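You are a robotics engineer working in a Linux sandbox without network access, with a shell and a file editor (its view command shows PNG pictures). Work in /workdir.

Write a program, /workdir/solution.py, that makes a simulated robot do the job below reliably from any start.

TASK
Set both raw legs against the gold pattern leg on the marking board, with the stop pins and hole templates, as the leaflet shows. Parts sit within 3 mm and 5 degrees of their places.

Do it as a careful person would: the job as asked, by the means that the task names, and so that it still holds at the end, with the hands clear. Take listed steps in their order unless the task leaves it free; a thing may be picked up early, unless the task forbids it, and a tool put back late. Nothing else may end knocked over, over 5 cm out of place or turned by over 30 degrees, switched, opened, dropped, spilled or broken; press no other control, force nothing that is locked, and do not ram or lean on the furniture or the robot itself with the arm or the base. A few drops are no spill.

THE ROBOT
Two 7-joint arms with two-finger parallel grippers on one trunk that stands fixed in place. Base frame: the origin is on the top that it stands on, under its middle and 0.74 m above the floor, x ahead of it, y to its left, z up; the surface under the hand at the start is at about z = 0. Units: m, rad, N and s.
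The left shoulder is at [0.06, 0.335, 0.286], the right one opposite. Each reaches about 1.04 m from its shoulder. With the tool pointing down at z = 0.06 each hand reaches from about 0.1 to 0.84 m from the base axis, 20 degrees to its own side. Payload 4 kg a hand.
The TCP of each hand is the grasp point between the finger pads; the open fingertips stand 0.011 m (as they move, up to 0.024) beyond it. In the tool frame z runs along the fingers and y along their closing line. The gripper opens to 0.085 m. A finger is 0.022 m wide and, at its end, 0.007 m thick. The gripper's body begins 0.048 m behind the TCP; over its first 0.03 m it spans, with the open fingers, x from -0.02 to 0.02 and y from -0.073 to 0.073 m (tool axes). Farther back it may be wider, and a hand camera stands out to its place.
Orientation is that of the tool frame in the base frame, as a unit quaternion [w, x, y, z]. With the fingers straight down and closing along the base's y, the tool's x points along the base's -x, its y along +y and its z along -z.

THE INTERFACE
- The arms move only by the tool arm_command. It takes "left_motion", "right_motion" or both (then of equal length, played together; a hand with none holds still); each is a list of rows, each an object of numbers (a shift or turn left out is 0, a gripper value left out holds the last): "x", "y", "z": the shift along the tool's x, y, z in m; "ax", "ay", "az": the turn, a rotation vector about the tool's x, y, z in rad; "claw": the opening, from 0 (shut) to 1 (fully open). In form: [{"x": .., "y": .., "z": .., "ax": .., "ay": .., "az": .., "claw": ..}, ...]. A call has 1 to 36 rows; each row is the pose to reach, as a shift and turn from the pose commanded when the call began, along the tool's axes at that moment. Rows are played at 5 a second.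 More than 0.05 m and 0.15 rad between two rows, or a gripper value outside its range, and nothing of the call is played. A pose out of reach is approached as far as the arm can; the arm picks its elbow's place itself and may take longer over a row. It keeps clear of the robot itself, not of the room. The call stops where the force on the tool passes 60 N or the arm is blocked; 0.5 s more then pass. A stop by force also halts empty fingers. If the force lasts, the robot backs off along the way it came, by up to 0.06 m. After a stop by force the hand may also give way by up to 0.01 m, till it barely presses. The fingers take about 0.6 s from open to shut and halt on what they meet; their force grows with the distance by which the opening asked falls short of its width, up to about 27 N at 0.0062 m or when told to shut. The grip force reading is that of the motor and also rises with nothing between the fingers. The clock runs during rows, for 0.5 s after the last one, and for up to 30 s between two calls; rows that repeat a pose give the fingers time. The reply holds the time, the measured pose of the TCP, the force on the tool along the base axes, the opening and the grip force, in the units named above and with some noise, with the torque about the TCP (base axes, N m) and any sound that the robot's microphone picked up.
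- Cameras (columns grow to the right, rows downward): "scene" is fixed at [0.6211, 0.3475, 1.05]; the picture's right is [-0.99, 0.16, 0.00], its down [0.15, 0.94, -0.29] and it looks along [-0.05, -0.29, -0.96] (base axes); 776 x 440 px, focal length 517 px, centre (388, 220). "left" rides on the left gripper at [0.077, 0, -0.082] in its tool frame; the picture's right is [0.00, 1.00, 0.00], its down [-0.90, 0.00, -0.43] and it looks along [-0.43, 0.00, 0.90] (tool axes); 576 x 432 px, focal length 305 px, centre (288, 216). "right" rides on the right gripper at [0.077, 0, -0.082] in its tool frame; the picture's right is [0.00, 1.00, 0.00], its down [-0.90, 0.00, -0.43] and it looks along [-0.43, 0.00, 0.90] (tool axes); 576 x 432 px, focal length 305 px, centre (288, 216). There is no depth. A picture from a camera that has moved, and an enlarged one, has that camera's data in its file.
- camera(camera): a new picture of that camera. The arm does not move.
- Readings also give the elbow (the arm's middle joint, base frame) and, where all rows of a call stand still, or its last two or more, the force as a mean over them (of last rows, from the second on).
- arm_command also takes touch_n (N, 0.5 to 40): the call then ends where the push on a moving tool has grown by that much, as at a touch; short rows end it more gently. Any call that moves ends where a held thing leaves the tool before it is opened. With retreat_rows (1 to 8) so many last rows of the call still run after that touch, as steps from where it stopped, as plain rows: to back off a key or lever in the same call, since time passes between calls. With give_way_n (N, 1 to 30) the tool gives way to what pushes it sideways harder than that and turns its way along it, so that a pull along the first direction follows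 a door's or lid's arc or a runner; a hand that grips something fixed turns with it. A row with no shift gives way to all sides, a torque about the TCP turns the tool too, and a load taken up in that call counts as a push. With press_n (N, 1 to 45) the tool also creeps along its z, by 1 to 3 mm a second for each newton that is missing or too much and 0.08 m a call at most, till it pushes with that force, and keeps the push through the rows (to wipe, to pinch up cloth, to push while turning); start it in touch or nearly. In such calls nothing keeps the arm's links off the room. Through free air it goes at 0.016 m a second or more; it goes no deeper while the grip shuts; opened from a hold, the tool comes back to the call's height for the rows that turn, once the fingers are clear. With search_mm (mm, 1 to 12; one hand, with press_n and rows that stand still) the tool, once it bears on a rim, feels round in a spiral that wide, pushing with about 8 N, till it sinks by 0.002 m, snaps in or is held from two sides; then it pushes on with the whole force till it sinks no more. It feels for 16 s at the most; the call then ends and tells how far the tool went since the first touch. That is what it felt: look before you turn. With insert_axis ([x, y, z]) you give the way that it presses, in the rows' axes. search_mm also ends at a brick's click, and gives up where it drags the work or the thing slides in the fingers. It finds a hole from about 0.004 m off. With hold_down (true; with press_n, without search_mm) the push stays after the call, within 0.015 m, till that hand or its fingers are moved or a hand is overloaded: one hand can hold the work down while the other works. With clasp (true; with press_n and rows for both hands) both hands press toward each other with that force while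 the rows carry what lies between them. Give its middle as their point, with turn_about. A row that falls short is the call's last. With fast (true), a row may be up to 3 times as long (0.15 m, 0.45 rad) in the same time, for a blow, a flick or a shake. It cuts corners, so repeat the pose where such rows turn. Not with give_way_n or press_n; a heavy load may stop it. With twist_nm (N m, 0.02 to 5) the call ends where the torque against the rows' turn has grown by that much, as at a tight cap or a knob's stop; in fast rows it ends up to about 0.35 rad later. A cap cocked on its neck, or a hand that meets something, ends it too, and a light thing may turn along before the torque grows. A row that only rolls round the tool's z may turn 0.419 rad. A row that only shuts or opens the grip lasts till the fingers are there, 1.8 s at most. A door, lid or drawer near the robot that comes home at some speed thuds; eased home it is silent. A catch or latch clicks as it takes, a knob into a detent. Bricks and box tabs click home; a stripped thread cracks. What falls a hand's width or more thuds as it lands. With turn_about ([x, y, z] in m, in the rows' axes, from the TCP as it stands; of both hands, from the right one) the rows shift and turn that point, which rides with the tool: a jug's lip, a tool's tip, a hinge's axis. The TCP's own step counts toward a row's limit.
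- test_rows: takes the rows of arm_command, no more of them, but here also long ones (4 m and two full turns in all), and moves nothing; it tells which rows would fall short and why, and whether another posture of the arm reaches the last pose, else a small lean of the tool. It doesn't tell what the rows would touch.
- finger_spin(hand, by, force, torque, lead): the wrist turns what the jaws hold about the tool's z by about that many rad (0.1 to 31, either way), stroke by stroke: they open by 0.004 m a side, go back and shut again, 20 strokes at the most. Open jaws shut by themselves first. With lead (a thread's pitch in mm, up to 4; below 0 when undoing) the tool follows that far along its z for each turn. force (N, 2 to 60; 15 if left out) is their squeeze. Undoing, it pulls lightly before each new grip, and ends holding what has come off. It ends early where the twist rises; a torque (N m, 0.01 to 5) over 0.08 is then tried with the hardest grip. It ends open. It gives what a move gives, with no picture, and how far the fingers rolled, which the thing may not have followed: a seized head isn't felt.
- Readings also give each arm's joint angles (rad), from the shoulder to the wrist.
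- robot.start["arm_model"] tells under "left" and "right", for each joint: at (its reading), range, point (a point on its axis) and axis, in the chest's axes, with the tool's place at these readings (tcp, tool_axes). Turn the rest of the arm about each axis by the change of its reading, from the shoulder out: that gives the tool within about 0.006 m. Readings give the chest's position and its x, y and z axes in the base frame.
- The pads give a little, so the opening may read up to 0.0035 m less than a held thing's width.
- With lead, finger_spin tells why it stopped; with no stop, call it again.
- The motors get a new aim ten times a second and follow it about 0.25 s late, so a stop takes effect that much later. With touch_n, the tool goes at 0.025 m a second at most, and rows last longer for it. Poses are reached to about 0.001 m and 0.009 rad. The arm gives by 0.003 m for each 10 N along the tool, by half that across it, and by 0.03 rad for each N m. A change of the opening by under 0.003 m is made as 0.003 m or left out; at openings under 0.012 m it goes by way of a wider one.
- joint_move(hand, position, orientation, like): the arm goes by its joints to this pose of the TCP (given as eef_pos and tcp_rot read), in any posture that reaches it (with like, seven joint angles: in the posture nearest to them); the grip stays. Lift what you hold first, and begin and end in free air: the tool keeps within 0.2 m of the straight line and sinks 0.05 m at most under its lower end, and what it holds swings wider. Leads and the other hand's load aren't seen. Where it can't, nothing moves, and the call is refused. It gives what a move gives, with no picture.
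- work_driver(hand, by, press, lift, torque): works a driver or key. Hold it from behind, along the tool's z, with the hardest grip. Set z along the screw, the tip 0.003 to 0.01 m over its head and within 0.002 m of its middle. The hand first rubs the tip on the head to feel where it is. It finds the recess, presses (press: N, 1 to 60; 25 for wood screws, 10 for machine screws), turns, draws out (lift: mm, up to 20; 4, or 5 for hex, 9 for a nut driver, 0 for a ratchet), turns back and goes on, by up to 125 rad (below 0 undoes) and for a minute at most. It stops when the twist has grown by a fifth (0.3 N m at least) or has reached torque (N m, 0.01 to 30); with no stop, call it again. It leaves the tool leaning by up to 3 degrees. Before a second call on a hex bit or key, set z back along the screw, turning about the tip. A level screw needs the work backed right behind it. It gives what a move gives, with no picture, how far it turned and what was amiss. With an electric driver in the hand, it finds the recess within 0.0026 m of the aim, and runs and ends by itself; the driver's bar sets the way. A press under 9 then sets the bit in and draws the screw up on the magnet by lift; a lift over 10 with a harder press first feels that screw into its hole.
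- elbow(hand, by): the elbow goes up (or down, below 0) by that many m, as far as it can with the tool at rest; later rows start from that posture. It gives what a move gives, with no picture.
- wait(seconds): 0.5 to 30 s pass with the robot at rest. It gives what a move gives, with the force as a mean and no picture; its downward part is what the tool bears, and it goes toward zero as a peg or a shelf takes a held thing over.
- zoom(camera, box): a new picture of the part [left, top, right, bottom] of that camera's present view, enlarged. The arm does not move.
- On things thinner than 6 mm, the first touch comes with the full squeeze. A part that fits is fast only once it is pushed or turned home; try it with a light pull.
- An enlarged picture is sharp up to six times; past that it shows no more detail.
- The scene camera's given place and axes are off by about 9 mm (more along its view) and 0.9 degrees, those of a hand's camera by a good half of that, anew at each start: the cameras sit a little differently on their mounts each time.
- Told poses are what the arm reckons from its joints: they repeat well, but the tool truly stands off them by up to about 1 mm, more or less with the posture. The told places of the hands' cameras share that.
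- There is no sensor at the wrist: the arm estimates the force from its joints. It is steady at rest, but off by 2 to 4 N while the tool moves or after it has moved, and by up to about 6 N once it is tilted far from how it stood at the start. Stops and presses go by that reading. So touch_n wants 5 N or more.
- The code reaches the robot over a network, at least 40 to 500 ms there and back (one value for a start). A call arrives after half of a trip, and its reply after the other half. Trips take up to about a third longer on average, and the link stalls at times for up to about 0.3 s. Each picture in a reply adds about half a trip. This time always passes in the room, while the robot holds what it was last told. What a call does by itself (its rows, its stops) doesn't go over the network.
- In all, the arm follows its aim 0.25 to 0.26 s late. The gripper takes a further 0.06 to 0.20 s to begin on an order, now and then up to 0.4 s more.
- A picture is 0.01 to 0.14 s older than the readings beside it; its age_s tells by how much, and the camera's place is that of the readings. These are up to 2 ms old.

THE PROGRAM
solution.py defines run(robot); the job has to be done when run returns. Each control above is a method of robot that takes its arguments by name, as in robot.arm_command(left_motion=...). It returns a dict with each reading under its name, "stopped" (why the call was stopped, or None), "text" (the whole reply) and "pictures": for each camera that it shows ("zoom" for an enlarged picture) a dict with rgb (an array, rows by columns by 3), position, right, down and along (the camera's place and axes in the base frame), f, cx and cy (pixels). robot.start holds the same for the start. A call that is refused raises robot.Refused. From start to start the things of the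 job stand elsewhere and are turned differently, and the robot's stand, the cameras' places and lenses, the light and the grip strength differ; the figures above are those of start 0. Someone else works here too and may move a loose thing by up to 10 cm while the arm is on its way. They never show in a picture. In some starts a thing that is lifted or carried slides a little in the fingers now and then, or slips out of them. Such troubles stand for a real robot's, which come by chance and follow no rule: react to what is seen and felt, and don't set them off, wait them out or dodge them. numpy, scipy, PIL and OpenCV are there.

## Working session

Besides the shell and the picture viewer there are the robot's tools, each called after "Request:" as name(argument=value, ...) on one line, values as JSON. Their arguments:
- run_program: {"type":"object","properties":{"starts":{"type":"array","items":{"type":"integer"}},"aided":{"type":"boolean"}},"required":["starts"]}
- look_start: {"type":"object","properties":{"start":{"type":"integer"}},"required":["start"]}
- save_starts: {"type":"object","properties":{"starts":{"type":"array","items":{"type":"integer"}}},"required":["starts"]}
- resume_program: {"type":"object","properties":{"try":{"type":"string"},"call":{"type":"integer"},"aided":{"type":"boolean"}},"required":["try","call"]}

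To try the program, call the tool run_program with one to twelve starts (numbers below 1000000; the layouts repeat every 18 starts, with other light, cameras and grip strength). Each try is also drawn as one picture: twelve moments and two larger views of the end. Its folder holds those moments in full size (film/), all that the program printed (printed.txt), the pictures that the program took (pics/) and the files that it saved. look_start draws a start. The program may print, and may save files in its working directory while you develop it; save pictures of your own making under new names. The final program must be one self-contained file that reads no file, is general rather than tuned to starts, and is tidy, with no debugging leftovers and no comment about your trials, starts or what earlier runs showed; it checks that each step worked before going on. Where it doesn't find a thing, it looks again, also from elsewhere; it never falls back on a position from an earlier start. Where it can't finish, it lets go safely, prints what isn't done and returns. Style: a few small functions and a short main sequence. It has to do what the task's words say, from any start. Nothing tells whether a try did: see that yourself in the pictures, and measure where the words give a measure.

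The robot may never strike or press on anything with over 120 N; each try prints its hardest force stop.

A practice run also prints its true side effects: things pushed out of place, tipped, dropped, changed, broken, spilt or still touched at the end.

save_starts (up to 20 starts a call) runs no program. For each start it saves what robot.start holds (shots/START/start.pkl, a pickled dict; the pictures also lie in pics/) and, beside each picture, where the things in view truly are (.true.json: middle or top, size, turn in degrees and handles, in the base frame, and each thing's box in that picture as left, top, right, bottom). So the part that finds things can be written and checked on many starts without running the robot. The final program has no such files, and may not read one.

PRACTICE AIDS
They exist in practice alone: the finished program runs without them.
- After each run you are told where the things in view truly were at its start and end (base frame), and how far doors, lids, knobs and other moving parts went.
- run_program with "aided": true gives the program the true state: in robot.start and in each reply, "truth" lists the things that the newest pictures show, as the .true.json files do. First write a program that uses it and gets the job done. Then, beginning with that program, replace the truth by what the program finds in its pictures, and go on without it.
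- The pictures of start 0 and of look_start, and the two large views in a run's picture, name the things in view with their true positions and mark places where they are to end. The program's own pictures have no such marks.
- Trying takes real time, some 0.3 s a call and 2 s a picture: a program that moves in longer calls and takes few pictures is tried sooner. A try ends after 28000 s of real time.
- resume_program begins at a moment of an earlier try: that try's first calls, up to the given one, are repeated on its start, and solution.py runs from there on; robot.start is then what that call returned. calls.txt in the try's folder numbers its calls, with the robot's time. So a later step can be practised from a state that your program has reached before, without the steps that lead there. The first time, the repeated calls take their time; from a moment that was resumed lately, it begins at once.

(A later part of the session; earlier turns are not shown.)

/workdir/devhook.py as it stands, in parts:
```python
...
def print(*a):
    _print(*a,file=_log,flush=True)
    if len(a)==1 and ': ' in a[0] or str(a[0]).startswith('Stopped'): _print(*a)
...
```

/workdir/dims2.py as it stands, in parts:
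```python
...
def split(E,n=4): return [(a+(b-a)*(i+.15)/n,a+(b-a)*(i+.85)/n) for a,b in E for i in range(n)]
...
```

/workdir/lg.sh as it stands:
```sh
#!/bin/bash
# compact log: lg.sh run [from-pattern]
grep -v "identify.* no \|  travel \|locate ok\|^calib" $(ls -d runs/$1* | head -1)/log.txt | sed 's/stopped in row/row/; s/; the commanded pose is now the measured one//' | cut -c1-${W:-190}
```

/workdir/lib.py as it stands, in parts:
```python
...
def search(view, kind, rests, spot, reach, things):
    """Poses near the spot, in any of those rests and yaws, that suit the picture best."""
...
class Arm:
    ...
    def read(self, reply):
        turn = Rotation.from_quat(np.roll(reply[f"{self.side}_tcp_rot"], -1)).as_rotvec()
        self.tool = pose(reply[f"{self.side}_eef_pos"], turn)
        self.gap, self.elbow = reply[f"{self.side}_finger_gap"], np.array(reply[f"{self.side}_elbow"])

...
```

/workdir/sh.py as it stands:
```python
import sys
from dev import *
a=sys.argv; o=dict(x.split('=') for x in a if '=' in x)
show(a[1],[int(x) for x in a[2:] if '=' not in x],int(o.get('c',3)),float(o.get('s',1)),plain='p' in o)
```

Request:
run_program(starts=[19,22,25,26,28,29,31,32,34,35], aided=true)

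```text
start 19: the program ran to its end; ended at 843 s after 516 calls; force stops 0; side effects: none; picture: runs/027_start19/film.png
truly, at the start (base frame, m): gold pattern leg middle [0.392, -0.224, 0.089], turned 179.0 degrees; raw leg middle [0.274, 0.261, 0.089], turned 173.0 degrees; stop pin middle [0.109, -0.084, 0.028], turned -47.0 degrees; hole template middle [0.286, -0.369, 0.011], turned 123.0 degrees; raw leg middle [0.427, 0.309, 0.089], turned 174.0 degrees; stop pin middle [0.121, -0.234, 0.028], turned 68.0 degrees; hole template middle [0.436, -0.322, 0.011], turned -48.0 degrees; leaflet middle [0.613, 0.134, 0.133], turned -84.0 degrees; pin block middle [0.28, -0.23, 0.011], turned -90.0 degrees
truly, at the end (base frame, m): gold pattern leg middle [0.3, -0.041, 0.105], turned 180.0 degrees; raw leg middle [0.3, 0.057, 0.105], turned 90.0 degrees; stop pin middle [0.357, 0.085, 0.03], turned -10.0 degrees; hole template middle [0.348, -0.077, 0.033], turned 90.0 degrees; raw leg middle [0.397, -0.041, 0.105], turned -90.0 degrees; stop pin middle [0.425, 0.016, 0.03], turned 68.0 degrees; hole template middle [0.263, 0.008, 0.033], turned 180.0 degrees

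start 22: the program ran to its end; ended at 2001 s after 1344 calls; force stops 0; side effects: none; picture: runs/027_start22/film.png
truly, at the start (base frame, m): gold pattern leg middle [0.438, -0.398, 0.089], turned -65.0 degrees; raw leg middle [0.351, 0.07, 0.089], turned -108.0 degrees; stop pin middle [0.347, -0.342, 0.028], turned 120.0 degrees; hole template middle [0.138, -0.455, 0.011], turned -76.0 degrees; raw leg middle [0.493, 0.194, 0.089], turned -88.0 degrees; stop pin middle [0.219, -0.359, 0.028], turned 149.0 degrees; hole template middle [0.47, -0.533, 0.011], turned -41.0 degrees; pin block middle [0.28, -0.38, 0.011], turned -90.0 degrees; leaflet middle [0.652, -0.138, 0.133], turned -94.0 degrees
truly, at the end (base frame, m): gold pattern leg middle [0.3, -0.191, 0.105], turned 180.0 degrees; raw leg middle [0.301, -0.089, 0.109], turned 94.0 degrees; stop pin middle [0.357, -0.065, 0.03], turned 119.0 degrees; hole template middle [0.379, -0.509, 0.011], turned -60.0 degrees; raw leg middle [0.397, -0.19, 0.105], turned -90.0 degrees; stop pin middle [0.425, -0.133, 0.03], turned 155.0 degrees; hole template middle [0.162, -0.114, 0.011], turned -37.0 degrees
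Trying again: the near hole template does not go down
Trying again: the near hole template does not go down
Trying again: the near hole template does not go down
Trying again: the hole template slipped out of the fingers
Trying again: the near hole template does not go down
Trying again: the hole template slipped out of the fingers
Trying again: the near hole template does not go down
Trying again: the hole template slipped out of the fingers
Stopped: the near hole template could not be seated. Not done: near hole template, right hole template

start 25: the program ran to its end; ended at 1021 s after 550 calls; force stops 0; side effects: none; picture: runs/027_start25/film.png
truly, at the start (base frame, m): gold pattern leg middle [0.434, -0.224, 0.089], turned 14.0 degrees; raw leg middle [0.397, 0.175, 0.089], turned -163.0 degrees; hole template middle [0.139, -0.434, 0.011], turned 23.0 degrees; raw leg middle [0.4, 0.337, 0.089], turned 89.0 degrees; stop pin middle [0.154, -0.279, 0.028], turned -127.0 degrees; hole template middle [0.304, -0.445, 0.011], turned -24.0 degrees; leaflet middle [0.609, -0.033, 0.133], turned -90.0 degrees; pin block middle [0.23, -0.28, 0.011], turned -90.0 degrees
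truly, at the end (base frame, m): gold pattern leg middle [0.25, -0.09, 0.105], turned 180.0 degrees; raw leg middle [0.249, 0.007, 0.105], turned 90.0 degrees; stop pin middle [0.307, 0.035, 0.03], turned 112.0 degrees; hole template middle [0.298, -0.127, 0.033], turned 90.0 degrees; raw leg middle [0.347, -0.091, 0.105], turned -90.0 degrees; stop pin middle [0.375, -0.033, 0.03], turned -132.0 degrees; hole template middle [0.213, -0.041, 0.033], turned -180.0 degrees
Trying again: the hole template slipped out of the fingers
Trying again: the hole template slipped out of the fingers

start 26: the program ran to its end; ended at 700 s after 385 calls; force stops 0; side effects: none; picture: runs/027_start26/film.png
truly, at the start (base frame, m): gold pattern leg middle [0.5, -0.335, 0.089], turned -104.0 degrees; raw leg middle [0.35, 0.182, 0.089], turned -41.0 degrees; stop pin middle [0.345, -0.201, 0.028], turned 133.0 degrees; hole template middle [0.307, -0.408, 0.011], turned 52.0 degrees; raw leg middle [0.458, 0.403, 0.089], turned -23.0 degrees; stop pin middle [0.373, -0.245, 0.028], turned 178.0 degrees; hole template middle [0.354, -0.299, 0.011], turned 58.0 degrees; pin block middle [0.28, -0.28, 0.011], turned -90.0 degrees; leaflet middle [0.635, -0.028, 0.133], turned -94.0 degrees
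truly, at the end (base frame, m): gold pattern leg middle [0.3, -0.091, 0.105], turned 180.0 degrees; raw leg middle [0.3, 0.007, 0.105], turned 90.0 degrees; stop pin middle [0.357, 0.035, 0.03], turned 138.0 degrees; hole template middle [0.348, -0.127, 0.033], turned 90.0 degrees; raw leg middle [0.397, -0.091, 0.105], turned -90.0 degrees; stop pin middle [0.425, -0.033, 0.03], turned -175.0 degrees; hole template middle [0.263, -0.042, 0.033], turned -180.0 degrees

start 28: the program ran to its end; ended at 937 s after 573 calls; force stops 0; side effects: none; picture: runs/027_start28/film.png
truly, at the start (base frame, m): gold pattern leg middle [0.461, -0.115, 0.089], turned -141.0 degrees; raw leg middle [0.447, 0.359, 0.089], turned 76.0 degrees; stop pin middle [0.231, -0.095, 0.028], turned -113.0 degrees; hole template middle [0.397, -0.242, 0.011], turned -83.0 degrees; raw leg middle [0.188, 0.417, 0.089], turned 130.0 degrees; stop pin middle [0.091, -0.171, 0.028], turned -142.0 degrees; hole template middle [0.326, -0.301, 0.011], turned 179.0 degrees; leaflet middle [0.648, 0.151, 0.133], turned -89.0 degrees; pin block middle [0.28, -0.13, 0.011], turned -90.0 degrees
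truly, at the end (base frame, m): gold pattern leg middle [0.299, 0.06, 0.105], turned 180.0 degrees; raw leg middle [0.3, 0.157, 0.105], turned 90.0 degrees; stop pin middle [0.357, 0.185, 0.03], turned -66.0 degrees; hole template middle [0.263, 0.108, 0.033], turned 180.0 degrees; raw leg middle [0.396, 0.06, 0.105], turned -90.0 degrees; stop pin middle [0.425, 0.117, 0.03], turned -138.0 degrees; hole template middle [0.348, 0.023, 0.033], turned 90.0 degrees

start 29: the program ran to its end; ended at 1200 s after 602 calls; force stops 0; side effects: none; picture: runs/027_start29/film.png
truly, at the start (base frame, m): gold pattern leg middle [0.414, -0.449, 0.089], turned 141.0 degrees; raw leg middle [0.295, -0.035, 0.089], turned -95.0 degrees; stop pin middle [0.291, -0.437, 0.028], turned 93.0 degrees; hole template middle [0.053, -0.487, 0.011], turned 114.0 degrees; raw leg middle [0.303, 0.248, 0.089], turned 94.0 degrees; stop pin middle [0.144, -0.362, 0.028], turned 101.0 degrees; hole template middle [0.434, -0.567, 0.011], turned 81.0 degrees; leaflet middle [0.548, -0.131, 0.133], turned -91.0 degrees; pin block middle [0.23, -0.48, 0.011], turned -90.0 degrees
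truly, at the end (base frame, m): gold pattern leg middle [0.25, -0.291, 0.105], turned 180.0 degrees; raw leg middle [0.347, -0.291, 0.105], turned -90.0 degrees; stop pin middle [0.307, -0.165, 0.03], turned 75.0 degrees; hole template middle [0.053, -0.487, 0.011], turned 114.0 degrees; raw leg middle [0.25, -0.195, 0.105], turned 90.0 degrees; stop pin middle [0.375, -0.233, 0.03], turned 109.0 degrees; hole template middle [0.434, -0.567, 0.011], turned 81.0 degrees
Trying again: the fingers missed the raw leg
Trying again: the fingers did not get to the stop pin
Trying again: no hole template can be brought to its place
Trying again: no hole template can be brought to its place
Trying again: no hole template can be brought to its place
Trying again: no hole template can be brought to its place
Trying again: no hole template can be brought to its place
Trying again: no hole template can be brought to its place
Trying again: no hole template can be brought to its place
Trying again: no hole template can be brought to its place
Trying again: no hole template can be brought to its place
Trying again: no hole template can be brought to its place
Trying again: no hole template can be brought to its place
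Trying again: no hole template can be brought to its place
Stopped: the near hole template could not be seated. Not done: near hole template, right hole template

start 31: the program ran to its end; ended at 934 s after 529 calls; force stops 0; side effects: none; picture: runs/027_start31/film.png
truly, at the start (base frame, m): gold pattern leg middle [0.446, -0.395, 0.089], turned -18.0 degrees; raw leg middle [0.455, 0.021, 0.089], turned -70.0 degrees; stop pin middle [0.305, -0.35, 0.028], turned 76.0 degrees; hole template middle [0.337, -0.535, 0.011], turned -46.0 degrees; raw leg middle [0.273, 0.063, 0.089], turned -176.0 degrees; stop pin middle [0.331, -0.406, 0.028], turned -11.0 degrees; hole template middle [0.515, -0.491, 0.011], turned 75.0 degrees; leaflet middle [0.643, -0.077, 0.133], turned -89.0 degrees; pin block middle [0.28, -0.43, 0.011], turned -90.0 degrees
truly, at the end (base frame, m): gold pattern leg middle [0.3, -0.24, 0.105], turned -180.0 degrees; raw leg middle [0.299, -0.143, 0.105], turned 90.0 degrees; stop pin middle [0.357, -0.115, 0.03], turned 64.0 degrees; hole template middle [0.348, -0.277, 0.033], turned 90.0 degrees; raw leg middle [0.397, -0.241, 0.105], turned -90.0 degrees; stop pin middle [0.425, -0.183, 0.03], turned -6.0 degrees; hole template middle [0.263, -0.192, 0.033], turned -180.0 degrees
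Trying again: the raw leg is not where it was
Trying again: the hole template slipped out of the fingers

start 32: the program ran to its end; ended at 2364 s after 1436 calls; force stops 0; side effects: none; picture: runs/027_start32/film.png
truly, at the start (base frame, m): gold pattern leg middle [0.453, -0.379, 0.089], turned 125.0 degrees; raw leg middle [0.443, 0.087, 0.089], turned -170.0 degrees; stop pin middle [0.277, -0.337, 0.028], turned 119.0 degrees; hole template middle [0.355, -0.564, 0.011], turned -70.0 degrees; raw leg middle [0.42, 0.258, 0.089], turned -115.0 degrees; stop pin middle [0.172, -0.39, 0.036], turned -104.0 degrees; hole template middle [0.243, -0.398, 0.011], turned 5.0 degrees; leaflet middle [0.659, -0.127, 0.133], turned -89.0 degrees
truly, at the end (base frame, m): gold pattern leg middle [0.3, -0.191, 0.105], turned -180.0 degrees; raw leg middle [0.299, -0.094, 0.105], turned 90.0 degrees; stop pin middle [0.357, -0.065, 0.03], turned 103.0 degrees; hole template middle [0.348, -0.223, 0.039], turned -86.0 degrees; raw leg middle [0.396, -0.191, 0.105], turned -91.0 degrees; stop pin middle [0.425, -0.133, 0.03], turned -112.0 degrees; hole template middle [0.264, -0.143, 0.033], turned -178.0 degrees
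Trying again: the raw leg is not where it was
Trying again: the hole template slipped out of the fingers
Trying again: the hole template slipped out of the fingers
Trying again: the hole template slipped out of the fingers
Trying again: the hole template slipped out of the fingers
Trying again: the hole template slipped out of the fingers
Trying again: the hole template slipped out of the fingers
Trying again: the hole template slipped out of the fingers
Trying again: the hole template slipped out of the fingers
Trying again: the hole template slipped out of the fingers
Trying again: the hole template slipped out of the fingers

start 34: the program ran to its end; ended at 1184 s after 686 calls; force stops 0; side effects: none; picture: runs/027_start34/film.png
truly, at the start (base frame, m): gold pattern leg middle [0.446, -0.352, 0.089], turned 157.0 degrees; raw leg middle [0.344, 0.11, 0.089], turned -106.0 degrees; stop pin middle [0.342, -0.318, 0.028], turned -93.0 degrees; hole template middle [0.416, -0.493, 0.011], turned 44.0 degrees; raw leg middle [0.307, 0.303, 0.089], turned 127.0 degrees; stop pin middle [0.222, -0.233, 0.008], turned -77.0 degrees; hole template middle [0.315, -0.569, 0.011], turned 153.0 degrees; leaflet middle [0.653, -0.087, 0.133], turned -91.0 degrees; pin block middle [0.161, -0.242, 0.011], turned -79.0 degrees
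truly, at the end (base frame, m): gold pattern leg middle [0.3, -0.14, 0.105], turned -180.0 degrees; raw leg middle [0.299, -0.044, 0.105], turned 90.0 degrees; stop pin middle [0.357, -0.015, 0.03], turned -97.0 degrees; hole template middle [0.263, -0.092, 0.033], turned -180.0 degrees; raw leg middle [0.397, -0.141, 0.105], turned -90.0 degrees; stop pin middle [0.17, -0.079, 0.008], turned 5.0 degrees; hole template middle [0.348, -0.177, 0.033], turned 89.0 degrees
Trying again: the fingers missed the stop pin
Trying again: the fingers missed the stop pin
Trying again: the hole template is not where it was
Trying again: the hole template is not where it was

start 35: the program ran to its end; ended at 897 s after 520 calls; force stops 0; side effects: none; picture: runs/027_start35/film.png
truly, at the start (base frame, m): gold pattern leg middle [0.463, -0.408, 0.089], turned -52.0 degrees; raw leg middle [0.255, 0.006, 0.089], turned -159.0 degrees; stop pin middle [0.366, -0.384, 0.028], turned 104.0 degrees; hole template middle [0.172, -0.563, 0.011], turned 176.0 degrees; raw leg middle [0.445, 0.21, 0.089], turned -16.0 degrees; stop pin middle [0.307, -0.459, 0.008], turned -123.0 degrees; hole template middle [0.48, -0.517, 0.011], turned -27.0 degrees; pin block middle [0.268, -0.408, 0.011], turned -121.0 degrees; leaflet middle [0.656, -0.086, 0.133], turned -93.0 degrees
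truly, at the end (base frame, m): gold pattern leg middle [0.299, -0.24, 0.105], turned 180.0 degrees; raw leg middle [0.299, -0.144, 0.105], turned 90.0 degrees; stop pin middle [0.357, -0.115, 0.03], turned 130.0 degrees; hole template middle [0.348, -0.277, 0.033], turned 90.0 degrees; raw leg middle [0.395, -0.241, 0.105], turned -90.0 degrees; stop pin middle [0.424, -0.183, 0.03], turned 169.0 degrees; hole template middle [0.263, -0.192, 0.033], turned -180.0 degrees
```

```bash
cd /workdir; W=200 ./lg.sh 027_start34 | grep -v "^      #" | tail -60
```

```text
SEAT left raw leg YES [-0.8  0.3  0. ] mm [0.  0.1 0.1] deg p111:0.79 p113:0.80
SEAT far raw leg YES [ 1.3 -0.5 -3.3] mm [-0.5 -0.2  0.5] deg p111:0.76 p114:0.55
SEAT left stop pin YES [-0.3  0.3  0. ] mm [0.7 0.4 0. ] deg p111:0.61 p115:0.69
    identify stop pin [ 243. -229.   15.] p116/118 OK stop pin [ 219.9 -232.     8. ] yaw 134.6 tilt 90.0[TRUE err [-2.  1. -0.] y-78 t90] [0.73 0.73 0.72 0.72]
      SWING off #428 [0.    0.007] [ 1.44 -0.02  0.    1.97  0.44  1.49 -2.24] [1.127, -0.009, -0.302, 1.963, 0.436, 1.492, -2.225]
CHOOSE far stop pin detour to stop pin [169.4 -79.3   8. ] yaw 94.4 tilt 90.0 right stop pin [ 220.2 -232.8    8. ] yaw 145.8 tilt 90.0 cost 35.5 tilt 30/30 w10 cpu 3.1
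    lifted [ 206.1 -234.1   60.7] drag 0 F [1.1, -1.1, -2.7]
    sight load [-2.1  3.5 -0.5] mm [-0.8 -0.  -0.3] deg to go [  2.4  -3.2 -31.1] mm [ 0.7 -0.   0.3] deg p125:0.67 p125:0.60 p125:0.67 p125:0.30 p125:0.63 p125:0.67 p125:0.60 p125:0.59 p125:0.31 p125
SEAT gold pattern leg YES [-0.1 -0.6  2.3] mm [ 0.2 -0.3  0. ] deg p126:0.84 p127:0.83
SEAT left raw leg YES [-0.8  0.4 -1.3] mm [0.4 0.1 0.8] deg p126:0.84 p128:0.71
SEAT far raw leg YES [ 0.7 -0.4  0.2] mm [-0.2  0.1 -0. ] deg p126:0.87 p129:0.89
SEAT left stop pin YES [ 0.1  0.1 -0.1] mm [0.  0.2 0. ] deg p126:0.72 p130:0.66
SEAT far stop pin YES [0.1 0.6 0.1] mm [-0.3  0.1 -0. ] deg p131:0.00 p132:0.85
CHOOSE near hole template direct right hole template [ 414.5 -492.3   11. ] yaw 44.1 tilt 0.0 cost 5.7 tilt 0/0 w42 cpu 1.7
    lifted [ 415.2 -491.6   63.4] drag 0 F [0.8, 0.6, -1.9]
    sight load [-0.5  0.8 -1.1] mm [-0.   1.1 -0.3] deg to go [  0.3  -0.9 -31.1] mm [ 0.2 -1.4 -0.1] deg p139:0.90 [TRUE err [-0.  1. -2.] y-180 t0]
    sight load [ 0.2  0.  -0. ] mm [-0.2 -0.2 -0.1] deg to go [  0.4   1.1 -17.5] mm [0.2 0.3 0.1] deg p141:0.91 [TRUE err [-1.  1. -2.] y-180 t1]
SEAT near hole template YES [ 0.1 -0.3 -1.5] mm [0.4 0.  0.2] deg p142:0.92 p143:0.92
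CHOOSE right hole template direct right hole template [ 317.3 -570.1   11. ] yaw 167.3 tilt 0.0 cost 5.3 tilt 15/15 w42 cpu 0.5
    locate LOST hole template [ 317.3 -570.1   11. ] yaw 167.3 tilt 0.0 [0. 0. 0.] mm [-0.  0. -0.] deg p145:0.39 p146:0.32 [TRUE err [ 2. -1. -0.] y153 t0]
  !! take the hole template is not where it was p145:0.39 p146:0.32
Trying again: the hole template is not where it was
SEAT gold pattern leg YES [1.  0.4 4.5] mm [ 0.   0.3 -0.1] deg p147:0.79 p148:0.82
SEAT left raw leg YES [-0.3 -0.3 -2. ] mm [0.1 0.3 0. ] deg p147:0.85 p149:0.86
SEAT far raw leg YES [ 0.3 -0.2  1.2] mm [-0.  -0.1 -0.7] deg p147:0.76 p150:0.72
SEAT left stop pin YES [ 0.1  0.1 -0.1] mm [ 0.   0.1 -0. ] deg p147:0.80 p151:0.63
SEAT far stop pin NO [ 1.5 -1.2  0.3] mm [ 0.1 -1.1  0. ] deg p147:0.04 p152:0.06
SEAT near hole template YES [-0.8 -0.5 -1.4] mm [ 0.1 -0.1  0. ] deg p147:0.86 p153:0.92
SEAT far stop pin YES [-0.1 -0.1 -0.1] mm [-0.  -0.1  0. ] deg p154:0.56 p155:0.48
    identify hole template [ 311. -573.   11.] p156/157 OK hole template [ 313.6 -568.    11. ] yaw 152.9 tilt 0.0[TRUE err [-1.  1. -0.] y153 t0] [0.92 0.92 0.92 0.91]
CHOOSE right hole template direct right hole template [ 313.1 -568.6   11. ] yaw 152.9 tilt 0.0 cost 6.4 tilt 0/0 w42 cpu 0.7
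    locate LOST hole template [ 313.5 -568.    11. ] yaw 152.8 tilt 0.0 [0. 0. 0.] mm [ 0. -0. -0.] deg p161:0.00 p162:0.00 [FALSE err [26. 63. -0.] y150 t0]
  !! take the hole template is not where it was p161:0.00 p162:0.00
Trying again: the hole template is not where it was
SEAT gold pattern leg YES [1.1 0.3 4. ] mm [ 0.   0.3 -0.1] deg p163:0.80 p164:0.82
SEAT left raw leg YES [ 0.   0.1 -2.3] mm [-0.1  0.5  0. ] deg p163:0.84 p165:0.88
SEAT far raw leg YES [ 0.6 -0.3  0.6] mm [-0.2  0.  -0.2] deg p163:0.77 p166:0.75
SEAT left stop pin YES [0.1 0.1 0. ] mm [0.1 0.1 0. ] deg p163:0.78 p167:0.64
SEAT far stop pin NO [ 0.9 -1.1  0.2] mm [0.2 0.  0. ] deg p163:0.04 p168:0.07
SEAT near hole template YES [-0.9 -0.5 -1.5] mm [ 0.1 -0.1  0. ] deg p163:0.87 p169:0.93
SEAT far stop pin YES [-0.6  0.9 -0.4] mm [-0.2  0.1 -0. ] deg p170:0.77 p171:0.69
    identify hole template [ 284. -634.   11.] p172/173 OK hole template [ 286.9 -629.9   11. ] yaw 150.2 tilt 0.0[TRUE err [-1.  1. -0.] y150 t0] [0.93 0.93 0.93 0.93]
CHOOSE right hole template direct right hole template [ 286.2 -630.7   11. ] yaw 150.4 tilt 0.0 cost 6.6 tilt 15/15 w42 cpu 0.7
    lifted [ 290.5 -631.9   62.6] drag 0 F [-0.6, 0.3, -2.2]
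    sight load [-0.9  0.1 -0.2] mm [-0.   0.1  0.3] deg to go [  0.6   0.5 -31. ] mm [ 0.1  0.2 -0.4] deg p180:0.87 [TRUE err [-2.  1. -0.] y90 t1]
    sight load [-0.3  0.5 -0.6] mm [-0.3  0.  -0. ] deg to go [  0.2  -1.1 -17.6] mm [ 0.4 -0.4  0.6] deg p182:0.86 [TRUE err [-1.  2. -0.] y89 t0]
SEAT right hole template YES [ 0.1  0.3 -1.5] mm [-0.6  0.1 -0.4] deg p183:0.92 p184:0.91
SEAT gold pattern leg YES [0.5 0.4 0.7] mm [-0.1 -0.2 -0.1] deg p185:0.75 p186:0.76
SEAT left raw leg YES [-0.3  0.1 -1.8] mm [-0.2  0.2  0.1] deg p185:0.88 p187:0.87
SEAT far raw leg YES [ 0.9 -0.2 -1.2] mm [-0.2  0.2 -0. ] deg p185:0.83 p188:0.83
SEAT left stop pin YES [0.4 0.5 0.1] mm [ 0.3 -0.2 -0.1] deg p185:0.76 p189:0.67
SEAT far stop pin NO [ 0.9 -0.4  0.2] mm [-1. -0.  0.] deg p185:0.05 p190:0.07
SEAT near hole template YES [-0.8 -0.4 -1.5] mm [ 0.6 -0.2  0.1] deg p185:0.85 p191:0.92
SEAT right hole template YES [ 0.5 -1.4 -2.4] mm [-0.1  0.  -0.8] deg p185:0.83 p192:0.93
SEAT far stop pin NO [ 1.  -1.2  0.6] mm [ 0.7  0.6 -0. ] deg p193:0.18 p194:0.05
      SWING off #661 [0.001 0.006] [-0.52  0.01  0.    1.68  0.    1.45 -1.08] [-0.012, -0.007, 0.518, 1.695, 0.002, 1.45, -1.077]
      SWING off #662 [0.001 0.004] [-1.05  0.01  0.    1.68  0.    1.45 -1.08] [-0.279, -0.017, 0.766, 1.7, 0.012, 1.447, -1.086]
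SEAT far stop pin NO [1.6 0.2 0.5] mm [ 0.1 -0.2  0. ] deg p195:0.00 p196:0.00
SEAT far stop pin YES [-0.9 -0.1 -0.6] mm [ 0.4 -0.2  0. ] deg p197:0.71 p198:0.49
END cpu 75.304044267 board marking board [343.3 -94.8  13. ] yaw -0.0 tilt 0.0
```

```bash
cd /workdir && python3 sh.py 027_start34 130 131 132 154 155 170 171 197 198 c=3 s=0.75
```

```text
(no output)
```

View /workdir/v/a.png

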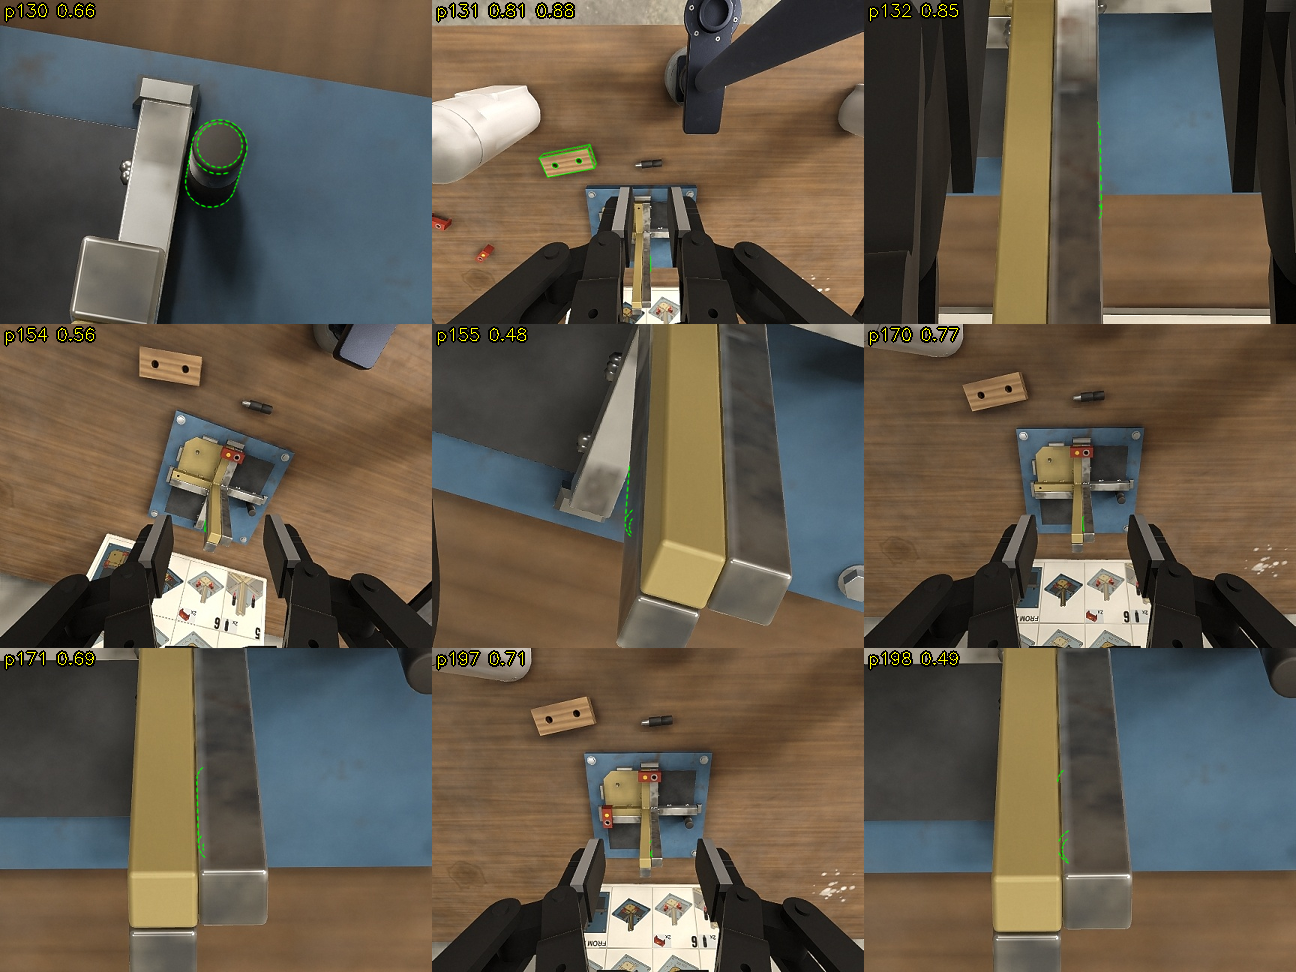

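```bash
cd /workdir && W=210 ./lg.sh 027_start32 | grep -v "SEAT.*\(leg\|pin\) YES" | sed -n '/CHOOSE near hole/,$p' | grep -v "SWING" | cut -c1-200 | head -150
```

```text
CHOOSE near hole template detour to hole template [ 426.7 -418.7   11. ] yaw -14.9 tilt 0.0 right hole template [ 355.5 -562.3   11. ] yaw -70.4 tilt 0.0 cost 20.4 tilt 15/15 w42 cpu 6.9
      #594 [ 248.1 -261.5  320.7] F [1.8, -0.1, -2.5] gap 52.8 
      #602 [ 359.  -574.2   63.7] F [-0.5, -0.1, -0.9] gap 52.8 
      #605 [ 355.7 -566.6   31. ] F [-2.5, -0.1, -0.4] gap 52.8 
      #606 [ 355.9 -566.7   31.1] F [-2.7, -0.4, -0.3] gap 41.6 
    lifted [ 355.5 -566.2   62.9] drag 0 F [-1.4, -0.3, -4.7]
      #608 [ 430.8 -419.8   62.7] F [-1.4, -1.5, -2.9] gap 30.0 STOP row 15 (right hand): the held thing left the tool
  !! travel the hole template slipped out of the fingers 
Trying again: the hole template slipped out of the fingers
      #609 [ 430.8 -419.8   62.6] F [-1.3, -1.4, -2.8] gap 52.4 
SEAT far raw leg NO [ 2.3 -1.1 -6.9] mm [-0.6 -0.3  0.4] deg p221:0.79 p224:0.39
    identify hole template [ 451. -434.   11.] p229/230 OK hole template [ 449.3 -429.7    9. ] yaw 24.3 tilt 90.0[TRUE err [-1.  1. -0.] y165 t90] [0.87 0.87 0.86 0.86]
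CHOOSE near hole template detour to hole template [341.6  64.3  11. ] yaw 96.8 tilt 0.0 right hole template [ 243.2 -397.1   11. ] yaw -175.5 tilt 0.0 cost 21.4 tilt 15/15 w42 cpu 2.4
      #640 [ 247.  -260.8  320.2] F [0.8, -1.9, -2.0] gap 52.4 
      #646 [ 255.6 -395.5   64.3] F [-0.9, 0.4, 0.2] gap 52.4 
      #649 [ 250.9 -395.9   47.5] F [-0.7, 1.3, -0.8] gap 52.4 
      #650 [ 245.7 -396.7   30.7] F [0.3, -0.5, -0.6] gap 52.4 
      #651 [ 245.9 -396.8   30.7] F [0.4, 0.0, -1.3] gap 41.6 
      #652 [ 246.  -397.2   62.9] F [0.6, 0.2, -3.2] gap 23.2 STOP row 9 (right hand): the held thing left the tool
  !! lift the hole template slipped out of the fingers 
Trying again: the hole template slipped out of the fingers
      #653 [ 246.  -397.3   62.8] F [-0.3, -0.1, -3.2] gap 51.6 
    identify hole template [ 245. -401.   11.] p242/243 OK hole template [ 242.8 -395.7   11. ] yaw 3.9 tilt 0.0[TRUE err [-0.  1. -0.] y4 t0] [0.86 0.86 0.86 0.86]
CHOOSE near hole template detour to hole template [348.1  74.   11. ] yaw -46.6 tilt 0.0 left hole template [ 243.1 -396.4   11. ] yaw 2.9 tilt 0.0 cost 22.1 tilt 30/30 w18 cpu 2.5
      #688 [ 59.8 579.9 435.5] F [0.8, -1.9, -0.8] gap 28.8 
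      #704 [ 240.6 -371.2   63.6] F [-2.3, -1.4, -1.3] gap 28.8 
      #707 [ 243.7 -388.2   33.4] F [-1.8, -2.8, -0.4] gap 28.8 
      #708 [ 243.6 -388.1   33.2] F [-2.0, -2.6, -1.2] gap 18.0 
    lifted [ 243.8 -388.    65.5] drag 0 F [-2.6, -2.8, -2.6]
    sight load [ 1.5 -0.7  0.2] mm [-0.9  0.7  0.1] deg to go [ -1.3   0.7 -32.5] mm [ 0.8 -0.7 -0.1] deg p250:0.87 [TRUE err [ 0. -0.  0.] y-47 t0]
      #717 [354.4  80.1  41.1] F [-0.4, -2.2, -1.6] gap 18.0 
      #718 [354.5  80.2  34.2] F [-1.7, -2.4, 1.4] gap 18.0 STOP row 7 (left hand): the force on the tool changed by as much as was asked; the commanded pose now lies on the row's line, as far along a
      #719 [354.5  80.2  34.2] F [-2.0, -2.3, 0.7] gap 28.0 
    identify hole template [343.  71.  11.] p257/258 OK hole template [349.1  74.5  11. ] yaw -46.5 tilt 0.0[TRUE err [ 1. -0. -0.] y-47 t0] [0.9 0.9 0.9 0.9]
CHOOSE near hole template direct left hole template [349.1  74.7  11. ] yaw -46.8 tilt 0.0 cost 4.3 tilt 15/15 w42 cpu 0.2
      #741 [357.8  60.2 319.8] F [-1.5, -3.5, -2.4] gap 52.0 
      #747 [357.   65.5  64.3] F [0.0, -2.1, -1.2] gap 52.0 
      #750 [351.6  71.3  30.6] F [0.4, -1.4, -0.7] gap 52.0 
      #751 [351.6  71.1  30.7] F [0.7, -1.5, -0.6] gap 41.6 
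    lifted [351.8  71.2  62.6] drag 0 F [-0.6, -2.2, -3.2]
      #753 [299.7  50.9  62.9] F [0.4, -1.9, -1.5] gap 0.0 STOP row 7 (left hand): the held thing left the tool
  !! travel the hole template slipped out of the fingers 
  !! insert the hole template slipped out of the fingers 
Trying again: the hole template slipped out of the fingers
      #754 [299.4  50.8  62.9] F [0.3, -1.4, -1.8] gap 52.4 
    identify hole template [317.  70.  11.] p270/271 OK hole template [310.7  64.8  11. ] yaw -61.8 tilt 0.0[TRUE err [ 1. -0. -0.] y-62 t0] [0.91 0.91 0.91 0.9 ]
CHOOSE near hole template direct left hole template [309.9  64.9  11. ] yaw -62.0 tilt 0.0 cost 4.9 tilt 0/0 w42 cpu 1.4
      #776 [266.1 -25.5 320.5] F [0.2, -0.1, -1.4] gap 52.4 
      #782 [310.2  64.5  66.2] F [-0.6, -1.2, -1.4] gap 52.4 
      #785 [310.2  65.1  48.4] F [-0.2, -1.6, -1.6] gap 52.4 
      #786 [310.4  64.8  30.6] F [-0.2, -1.7, -0.4] gap 52.4 
      #787 [310.1  64.9  30.9] F [-0.2, -2.9, 0.7] gap 41.6 
    lifted [310.6  64.8  63.1] drag 0 F [-0.5, -1.0, -3.9]
    sight load [ 2.3  0.5 -1.6] mm [0.  0.8 0. ] deg to go [ -1.2  -0.6 -30.1] mm [-0.1 -0.9 -0.3] deg p278:0.87 [TRUE err [ 1. -0. -2.] y-180 t0]
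      #795 [ 262.5 -142.6   72. ] F [1.0, -2.1, -1.2] gap 41.6 
    sight load [ 0.2  0.2 -0.3] mm [0.  0.  0.1] deg to go [ -1.4   1.7 -17.3] mm [0.3 0.1 0.1] deg p280:0.85 [TRUE err [ 1. -0. -2.] y180 t1]
      #798 [ 262.  -142.6   67.2] F [-0.7, -0.9, -2.5] gap 41.6 
      #799 [ 261.2 -143.9   67.7] F [-0.3, -0.5, -2.3] gap 41.6 
      #800 [ 261.3 -142.9   53. ] F [-0.7, -1.0, 4.1] gap 41.6 
      #801 [ 261.3 -142.7   53. ] F [0.0, -2.1, -1.7] gap 52.0 
SEAT near hole template YES [-0.7 -0.4 -1.1] mm [-0.4  0.1 -0.2] deg p281:0.90 p282:0.93
CHOOSE right hole template detour to hole template [201.6 251.2   9. ] yaw -29.5 tilt 90.0 right hole template [ 450.  -430.2    9. ] yaw -8.0 tilt 90.0 cost 30.1 tilt 15/15 w42 cpu 0.8
      #824 [ 404.2 -276.6  320.2] F [0.8, -4.2, -2.6] gap 51.6 
      #830 [ 463.1 -433.    65.5] F [0.4, 0.4, 0.2] gap 51.6 
      #833 [ 458.6 -432.5   48.6] F [0.2, -0.5, -0.1] gap 51.6 
      #834 [ 455.2 -430.6   31. ] F [-2.6, 0.9, -0.9] gap 51.6 
      #835 [ 455.5 -430.6   31.2] F [-1.5, -0.4, -1.6] gap 41.6 
    lifted [ 455.5 -430.9   63. ] drag 0 F [-2.1, 1.3, -2.5]
      #840 [209.  249.1  64.1] F [-1.2, -2.4, -0.6] gap 0.0 STOP row 12 (right hand): the held thing left the tool
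  !! travel the hole template slipped out of the fingers 
Trying again: the hole template slipped out of the fingers
      #841 [208.8 249.   64. ] F [-1.1, -1.9, -0.3] gap 52.4 
SEAT near hole template YES [-1.5 -0.2 -1.3] mm [ 0.5  0.2 -0.4] deg p288:0.86 p294:0.90
    identify hole template [237. 213.  11.] p295/296 OK hole template [235.2 220.4   9. ] yaw 114.2 tilt 90.0[TRUE err [ 1. -1. -0.] y166 t90] [0.85 0.85 0.85 0.85]
CHOOSE right hole template direct right hole template [234.2 220.7   9. ] yaw 117.5 tilt 90.0 cost 9.9 tilt 45/45 w42 cpu 1.3
      #880 [  60.5 -580.4  436. ] F [0.6, -1.2, -2.2] gap 52.4 
      #897 [272.9 211.1  49.9] F [0.0, 1.2, -2.2] gap 52.4 
      #900 [249.  216.9  25.1] F [-1.0, 2.9, -0.9] gap 52.4 
      #901 [249.1 217.   25.2] F [-1.2, 2.8, -0.8] gap 41.6 
    lifted [249.4 217.5  57.4] drag 0 F [-2.3, 3.0, -5.3]
      #907 [522.1  37.1  81.2] F [2.5, -0.1, -3.1] gap 0.0 STOP row 6 (right hand): the held thing left the tool
  !! travel the hole template slipped out of the fingers 
  !! insert the hole template slipped out of the fingers 
Trying again: the hole template slipped out of the fingers
      #908 [522.1  37.   81. ] F [2.7, 0.0, -3.1] gap 52.0 
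SEAT near hole template YES [-1.6  0.  -1.7] mm [ 0.7  0.3 -0.4] deg p302:0.85 p308:0.87
    identify hole template [530.   4.  11.] p309/310 OK hole template [529.8   2.4  11. ] yaw 9.8 tilt 180.0[TRUE err [ 1. -1. -0.] y10 t180] [0.76 0.76 0.76 0.76]
CHOOSE right hole template detour to hole template [255.8 158.1   9. ] yaw -105.5 tilt 90.0 left hole template [528.9   2.5  11. ] yaw 11.0 tilt 180.0 cost 45.1 tilt 45/45 w42 cpu 0.8
      #941 [411.7 -66.9 320.3] F [2.6, 0.5, -2.0] gap 52.0 
      #948 [487.6  -3.5  52.2] F [-1.1, 0.7, -0.9] gap 52.0 
      #951 [500.   -1.5  39.9] F [-1.0, 1.7, -2.2] gap 52.0 
      #952 [512.6  -0.1  27.3] F [-1.2, -0.2, -1.6] gap 52.0 
      #953 [512.5  -0.2  27.4] F [-1.1, -0.3, -1.5] gap 41.6 
    lifted [511.9  -0.3  59. ] drag 0 F [-0.4, -0.9, -3.4]
    sight load [1.6 1.5 1.2] mm [ 2.3 -0.8 -0. ] deg to go [ -1.2  -0.6 -33.3] mm [-2.1  1.  -0.2] deg p317:0.86 [TRUE err [1. 2. 1.] y-34 t90]
      #964 [259.2 173.1  32. ] F [-1.7, -3.0, -1.4] gap 41.6 
      #965 [259.4 173.2  24.7] F [-1.2, -3.9, -0.2] gap 41.6 STOP row 8 (left hand): the force on the tool changed by as much as was asked; the commanded pose now lies on the row's line, as far along 
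      #966 [259.4 173.1  24.7] F [-1.5, -4.3, -0.5] gap 52.0 
SEAT near hole template YES [-1.5 -0.4 -1.9] mm [-0.1 -0.  -0.2] deg p318:0.86 p324:0.91
    identify hole template [250. 155.  11.] p325/326 OK hole template [255.6 156.4   9. ] yaw 41.8 tilt 90.0[TRUE err [ 1. -1. -0.] y76 t90] [0.83 0.83 0.83 0.8 ]
CHOOSE right hole template detour to hole template [ 77.9 110.9   9. ] yaw -16.6 tilt 90.0 right hole template [255.6 156.4   9. ] yaw 41.8 tilt 90.0 cost 28.5 tilt 0/0 w42 cpu 0.9
      #997 [  59.9 -580.   435.4] F [-0.9, -0.1, -1.9] gap 52.0 
      #1012 [254.2 157.3  66.6] F [0.2, -0.9, -2.1] gap 52.0 
      #1015 [253.6 157.6  31.9] F [-1.1, -0.3, -1.2] gap 52.0 
      #1016 [253.7 157.7  32.2] F [-1.7, -0.6, -0.9] gap 41.6 
    lifted [254.3 157.4  63.8] drag 0 F [0.3, -0.9, -4.1]
      #1018 [201.9 151.1  64.1] F [1.2, -0.5, -2.9] gap 0.0 STOP row 5 (right hand): the held thing left the tool
  !! travel the hole template slipped out of the fingers 
Trying again: the hole template slipped out of the fingers
      #1019 [201.7 151.5  64.3] F [-0.4, -1.1, -2.0] gap 52.8 
SEAT near hole template YES [-1.6 -0.3 -1.5] mm [ 0.3  0.2 -0.3] deg p332:0.85 p338:0.90
    identify hole template [211. 151.  11.] p339/340 OK hole template [214.6 155.8   9. ] yaw -38.0 tilt 90.0[TRUE err [ 1. -0. -0.] y84 t90] [0.86 0.86 0.86 0.86]
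CHOOSE right hole template detour to hole template [475.   31.9   9. ] yaw -91.2 tilt 90.0 left hole template [213.6 155.8   9. ] yaw -26.9 tilt 90.0 cost 27.7 tilt 15/15 w42 cpu 0.9
      #1051 [201.7  35.8 320.4] F [0.5, -0.9, -0.5] gap 52.0 
      #1057 [211.7 141.2  65.3] F [0.1, -1.9, -0.9] gap 52.0 
      #1060 [212.3 145.8  48.4] F [0.9, -2.7, 0.4] gap 52.0 
      #1061 [213.6 149.5  30.5] F [0.9, -1.1, -0.1] gap 52.0 
      #1062 [213.6 149.5  30.5] F [-0.3, -2.0, -0.5] gap 41.6 
    lifted [214.3 149.1  62.3] drag 0 F [0.1, -2.4, -3.4]
    sight load [ 1.   1.9 -1.5] mm [ 0.4 -0.1  0.5] deg to go [ -1.3  -2.1 -30.8] mm [-0.2  0.3 -0.8] deg p347:0.86 [TRUE err [ 0.  1. -1.] y-64 t90]
      #1068 [474.   24.4  39.7] F [-0.4, -0.9, -1.4] gap 41.6 
      #1069 [474.6  23.8  30.6] F [0.6, -1.3, -0.7] gap 41.6 STOP row 9 (left hand): the force on the tool changed by as much as was asked; the commanded pose now lies on the row's line, as far along 
      #1070 [474.5  23.8  30.6] F [0.9, -1.4, -1.3] gap 52.0 
SEAT near hole template YES [-1.6 -0.5 -1.4] mm [-0.3  0.3 -0.1] deg p348:0.91 p354:0.93
    identify hole template [473.  26.  11.] p355/356 OK hole template [475.8  30.2   9. ] yaw -44.8 tilt 90.0[TRUE err [ 1. -1. -0.] y89 t90] [0.87 0.87 0.87 0.87]
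CHOOSE right hole template direct right hole template [475.6  30.9   9. ] yaw -43.4 tilt 90.0 cost 10.1 tilt 45/45 w42 cpu 0.4
      #1099 [  60.2 -580.3  435.5] F [0.9, -0.8, -0.9] gap 52.8 
      #1114 [473.5  -9.7  50.4] F [-0.8, 0.9, -0.9] gap 52.8 
      #1117 [472.9   3.6  37.2] F [-1.2, 0.0, 0.1] gap 52.8 
      #1118 [474.3  15.5  25.3] F [-2.0, 1.1, -1.1] gap 52.8 
      #1119 [474.2  15.5  25.4] F [-2.5, 1.3, -1.1] gap 41.6 
    lifted [473.8  15.7  57.5] drag 0 F [-2.3, 0.8, -3.4]
      #1123 [ 518.9 -133.    82.3] F [-1.0, 2.2, -1.4] gap 0.0 STOP row 4 (right hand): the held thing left the tool
  !! travel the hole template slipped out of the fingers 
  !! insert the hole template slipped out of the fingers 
Trying again: the hole template slipped out of the fingers
      #1124 [ 518.7 -132.9   81.9] F [-0.6, 2.4, -2.3] gap 52.4 
SEAT near hole template YES [-1.6 -0.  -1.7] mm [ 0.5  0.3 -0.3] deg p362:0.84 p368:0.87
    identify hole template [509. -59.  11.] p369/370 OK hole template [509.2 -57.6  11. ] yaw 56.6 tilt 180.0[TRUE err [-1.  0. -0.] y57 t180] [0.78 0.78 0.78 0.78]
CHOOSE right hole template detour to hole template [ 453.8 -493.    11. ] yaw -68.7 tilt 180.0 right hole template [510.4 -56.6  11. ] yaw 56.9 tilt 180.0 cost 51.0 tilt 0/0 w42 cpu 0.7
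      #1146 [409.2 -48.6 320.2] F [1.0, -2.4, -3.4] gap 52.4 
      #1153 [509.  -57.1  69.2] F [-0.1, 0.2, -1.8] gap 52.4 
      #1156 [508.6 -56.3  51.3] F [1.1, 0.0, 0.2] gap 52.4 
      #1157 [508.7 -57.3  34. ] F [1.2, -2.3, -0.1] gap 52.4 
      #1158 [508.7 -57.4  34.2] F [1.3, -2.0, -0.1] gap 41.6 
    lifted [508.7 -57.7  65.7] drag 0 F [0.8, -1.4, -3.7]
    sight load [-1.4  3.1 -2.5] mm [0.7 0.2 0.2] deg to go [  1.3  -3.1 -29.1] mm [-0.8 -0.3 -0.3] deg p377:0.85 [TRUE err [-2.  3. -3.] y-69 t180]
      #1166 [ 454.4 -495.3   45.2] F [-0.2, -1.2, -1.2] gap 41.6 
      #1167 [ 455.2 -495.4   34.3] F [-0.6, -0.5, -0.3] gap 41.6 STOP row 11 (right hand): the force on the tool changed by as much as was asked; the commanded pose now lies on the row's line, as far 
      #1168 [ 455.2 -495.4   34.2] F [-0.1, -0.6, -0.7] gap 51.6 
```

```bash
cd /workdir && cat > slips.py <<'E'
import glob,re,sys,collections
import numpy as np
rows=[]
for d in sorted(glob.glob('runs/0[2-9]*')):
    if int(d[5:8])<int(sys.argv[1]): continue
    try: L=open(d+'/log.txt').read()
    except: continue
    for ch in L.split('CHOOSE ')[1:]:
        h=ch.split('\n')[0]
        m=re.search(r'(left|right) (gold pattern leg|raw leg|stop pin|hole template) \[[^\]]*\] yaw \S+ tilt (\S+) cost \S+ tilt (\d+)/(\d+) w(\d+)',h)
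        if not m: continue
        ch=ch.split('SEAT')[0]
        if 'lifted' not in ch and '!! lift' not in ch: continue
        s=re.search(r'sight load \[([^\]]*)\]',ch)
        sl=np.linalg.norm([float(x) for x in s.group(1).split()]) if s else None
        rows.append((d[5:],m.group(2),int(m.group(6)),int(m.group(4)),float(m.group(3)),'slipped' in ch,sl))
by=collections.defaultdict(list)
for r in rows: by[r[0]].append(r)
for k,v in by.items():
    print(k.ljust(14),' '.join({'g':'G','r':'R','s':'P','h':'T'}[r[1][0]]+('%d'%r[2] if r[1][0] in 'sh' else '')+('!!' if r[5] else '(%.0f)'%r[6] if r[6] is not None else '(?)') for r in v))
c=collections.Counter((r[1],r[2]) for r in rows); s=collections.Counter((r[1],r[2]) for r in rows if r[5])
for k in c: print(k,s[k],'/',c[k])
E
python3 slips.py 20
```

```text
026_start18    G(1) R(?) R(4) R(3) R(1) R(3) P16(1) P16(1) T42(3) T42(3)
026_start2     G(3) R(5) R(3) P16(2) P16(2) T42(3) T42(2) T18(1) T42(2)
026_start23    G(5) R(6) R!! R(?) R(4) R(4) P16(0) P16(1) T42(2) T42(1) T42(1)
026_start3     G(7) R(5) R(2) P16(1) P16!! P16(2) T42(3) T42(3)
027_start19    G(10) R(9) R(9) P16(1) P16(0) T42(2) T42(1)
027_start22    G(4) R(5) R(8) P16(2) P16(1) T42(1) T18(2) T18(1) T42(3) T42(3) T42(2) T42!! T42(2) T42!! T42(3) T42!! T42(2)
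027_start25    G(5) R(4) R(3) P16(0) P16(2) T42(3) T18(2) T42!! T42!! T42(1)
027_start26    G(4) R(3) R(3) P16(1) P16(1) T42(2) T42(1)
027_start28    G(2) R(3) R(4) P16(2) P16(0) T42(2) T42(3)
027_start29    G(8) R(8) R(8) P16(3) P16(1)
027_start31    G(9) R(7) R(16) P16(0) P16(1) T42(2) T18!! T42(2)
027_start32    G(3) R(4) R(3) P16(2) P16(1) T42!! T42!! T18(2) T42!! T42(3) T42!! T42!! T42(2) T42!! T42(3) T42!! T42(4) T42!! T42(2) T42!! T42!!
027_start34    G(3) R(1) R(7) P16(1) P10(4) T42(1) T42(1)
027_start35    G(11) R(9) R(7) P16(1) P16(3) T42(1) T42(3) T42(2)
('gold pattern leg', 16) 0 / 14
('raw leg', 16) 1 / 34
('stop pin', 16) 1 / 28
('hole template', 42) 15 / 52
('hole template', 18) 1 / 6
('stop pin', 10) 0 / 1
```

```bash
cd /workdir && for d in runs/*; do n=$(cat $d/printed.txt $d/log.txt 2>/dev/null | grep "^Trying.*slipped" | sed 's/Trying again: the //; s/ slipped.*//' | sort | uniq -c | tr '\n' ';' | tr -s ' '); [ -n "$n" ] && echo "$d $n"; done; python3 slips.py 10 | head -40
```

```text
runs/019_start12  2 raw leg;
runs/019_start6  2 gold pattern leg; 2 raw leg;
runs/019_start9  2 raw leg; 4 stop pin;
runs/021_start0  2 gold pattern leg;
runs/021_start12  2 hole template; 6 stop pin;
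runs/026_start3  2 stop pin;
runs/027_start22  6 hole template;
runs/027_start25  4 hole template;
runs/027_start31  2 hole template;
runs/027_start32  20 hole template;
026_start18    G(1) R(?) R(4) R(3) R(1) R(3) P16(1) P16(1) T42(3) T42(3)
026_start2     G(3) R(5) R(3) P16(2) P16(2) T42(3) T42(2) T18(1) T42(2)
026_start23    G(5) R(6) R!! R(?) R(4) R(4) P16(0) P16(1) T42(2) T42(1) T42(1)
026_start3     G(7) R(5) R(2) P16(1) P16!! P16(2) T42(3) T42(3)
027_start19    G(10) R(9) R(9) P16(1) P16(0) T42(2) T42(1)
027_start22    G(4) R(5) R(8) P16(2) P16(1) T42(1) T18(2) T18(1) T42(3) T42(3) T42(2) T42!! T42(2) T42!! T42(3) T42!! T42(2)
027_start25    G(5) R(4) R(3) P16(0) P16(2) T42(3) T18(2) T42!! T42!! T42(1)
027_start26    G(4) R(3) R(3) P16(1) P16(1) T42(2) T42(1)
027_start28    G(2) R(3) R(4) P16(2) P16(0) T42(2) T42(3)
027_start29    G(8) R(8) R(8) P16(3) P16(1)
027_start31    G(9) R(7) R(16) P16(0) P16(1) T42(2) T18!! T42(2)
027_start32    G(3) R(4) R(3) P16(2) P16(1) T42!! T42!! T18(2) T42!! T42(3) T42!! T42!! T42(2) T42!! T42(3) T42!! T42(4) T42!! T42(2) T42!! T42!!
027_start34    G(3) R(1) R(7) P16(1) P10(4) T42(1) T42(1)
027_start35    G(11) R(9) R(7) P16(1) P16(3) T42(1) T42(3) T42(2)
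('gold pattern leg', 16) 0 / 14
('raw leg', 16) 1 / 34
('stop pin', 16) 1 / 28
('hole template', 42) 15 / 52
('hole template', 18) 1 / 6
('stop pin', 10) 0 / 1
```

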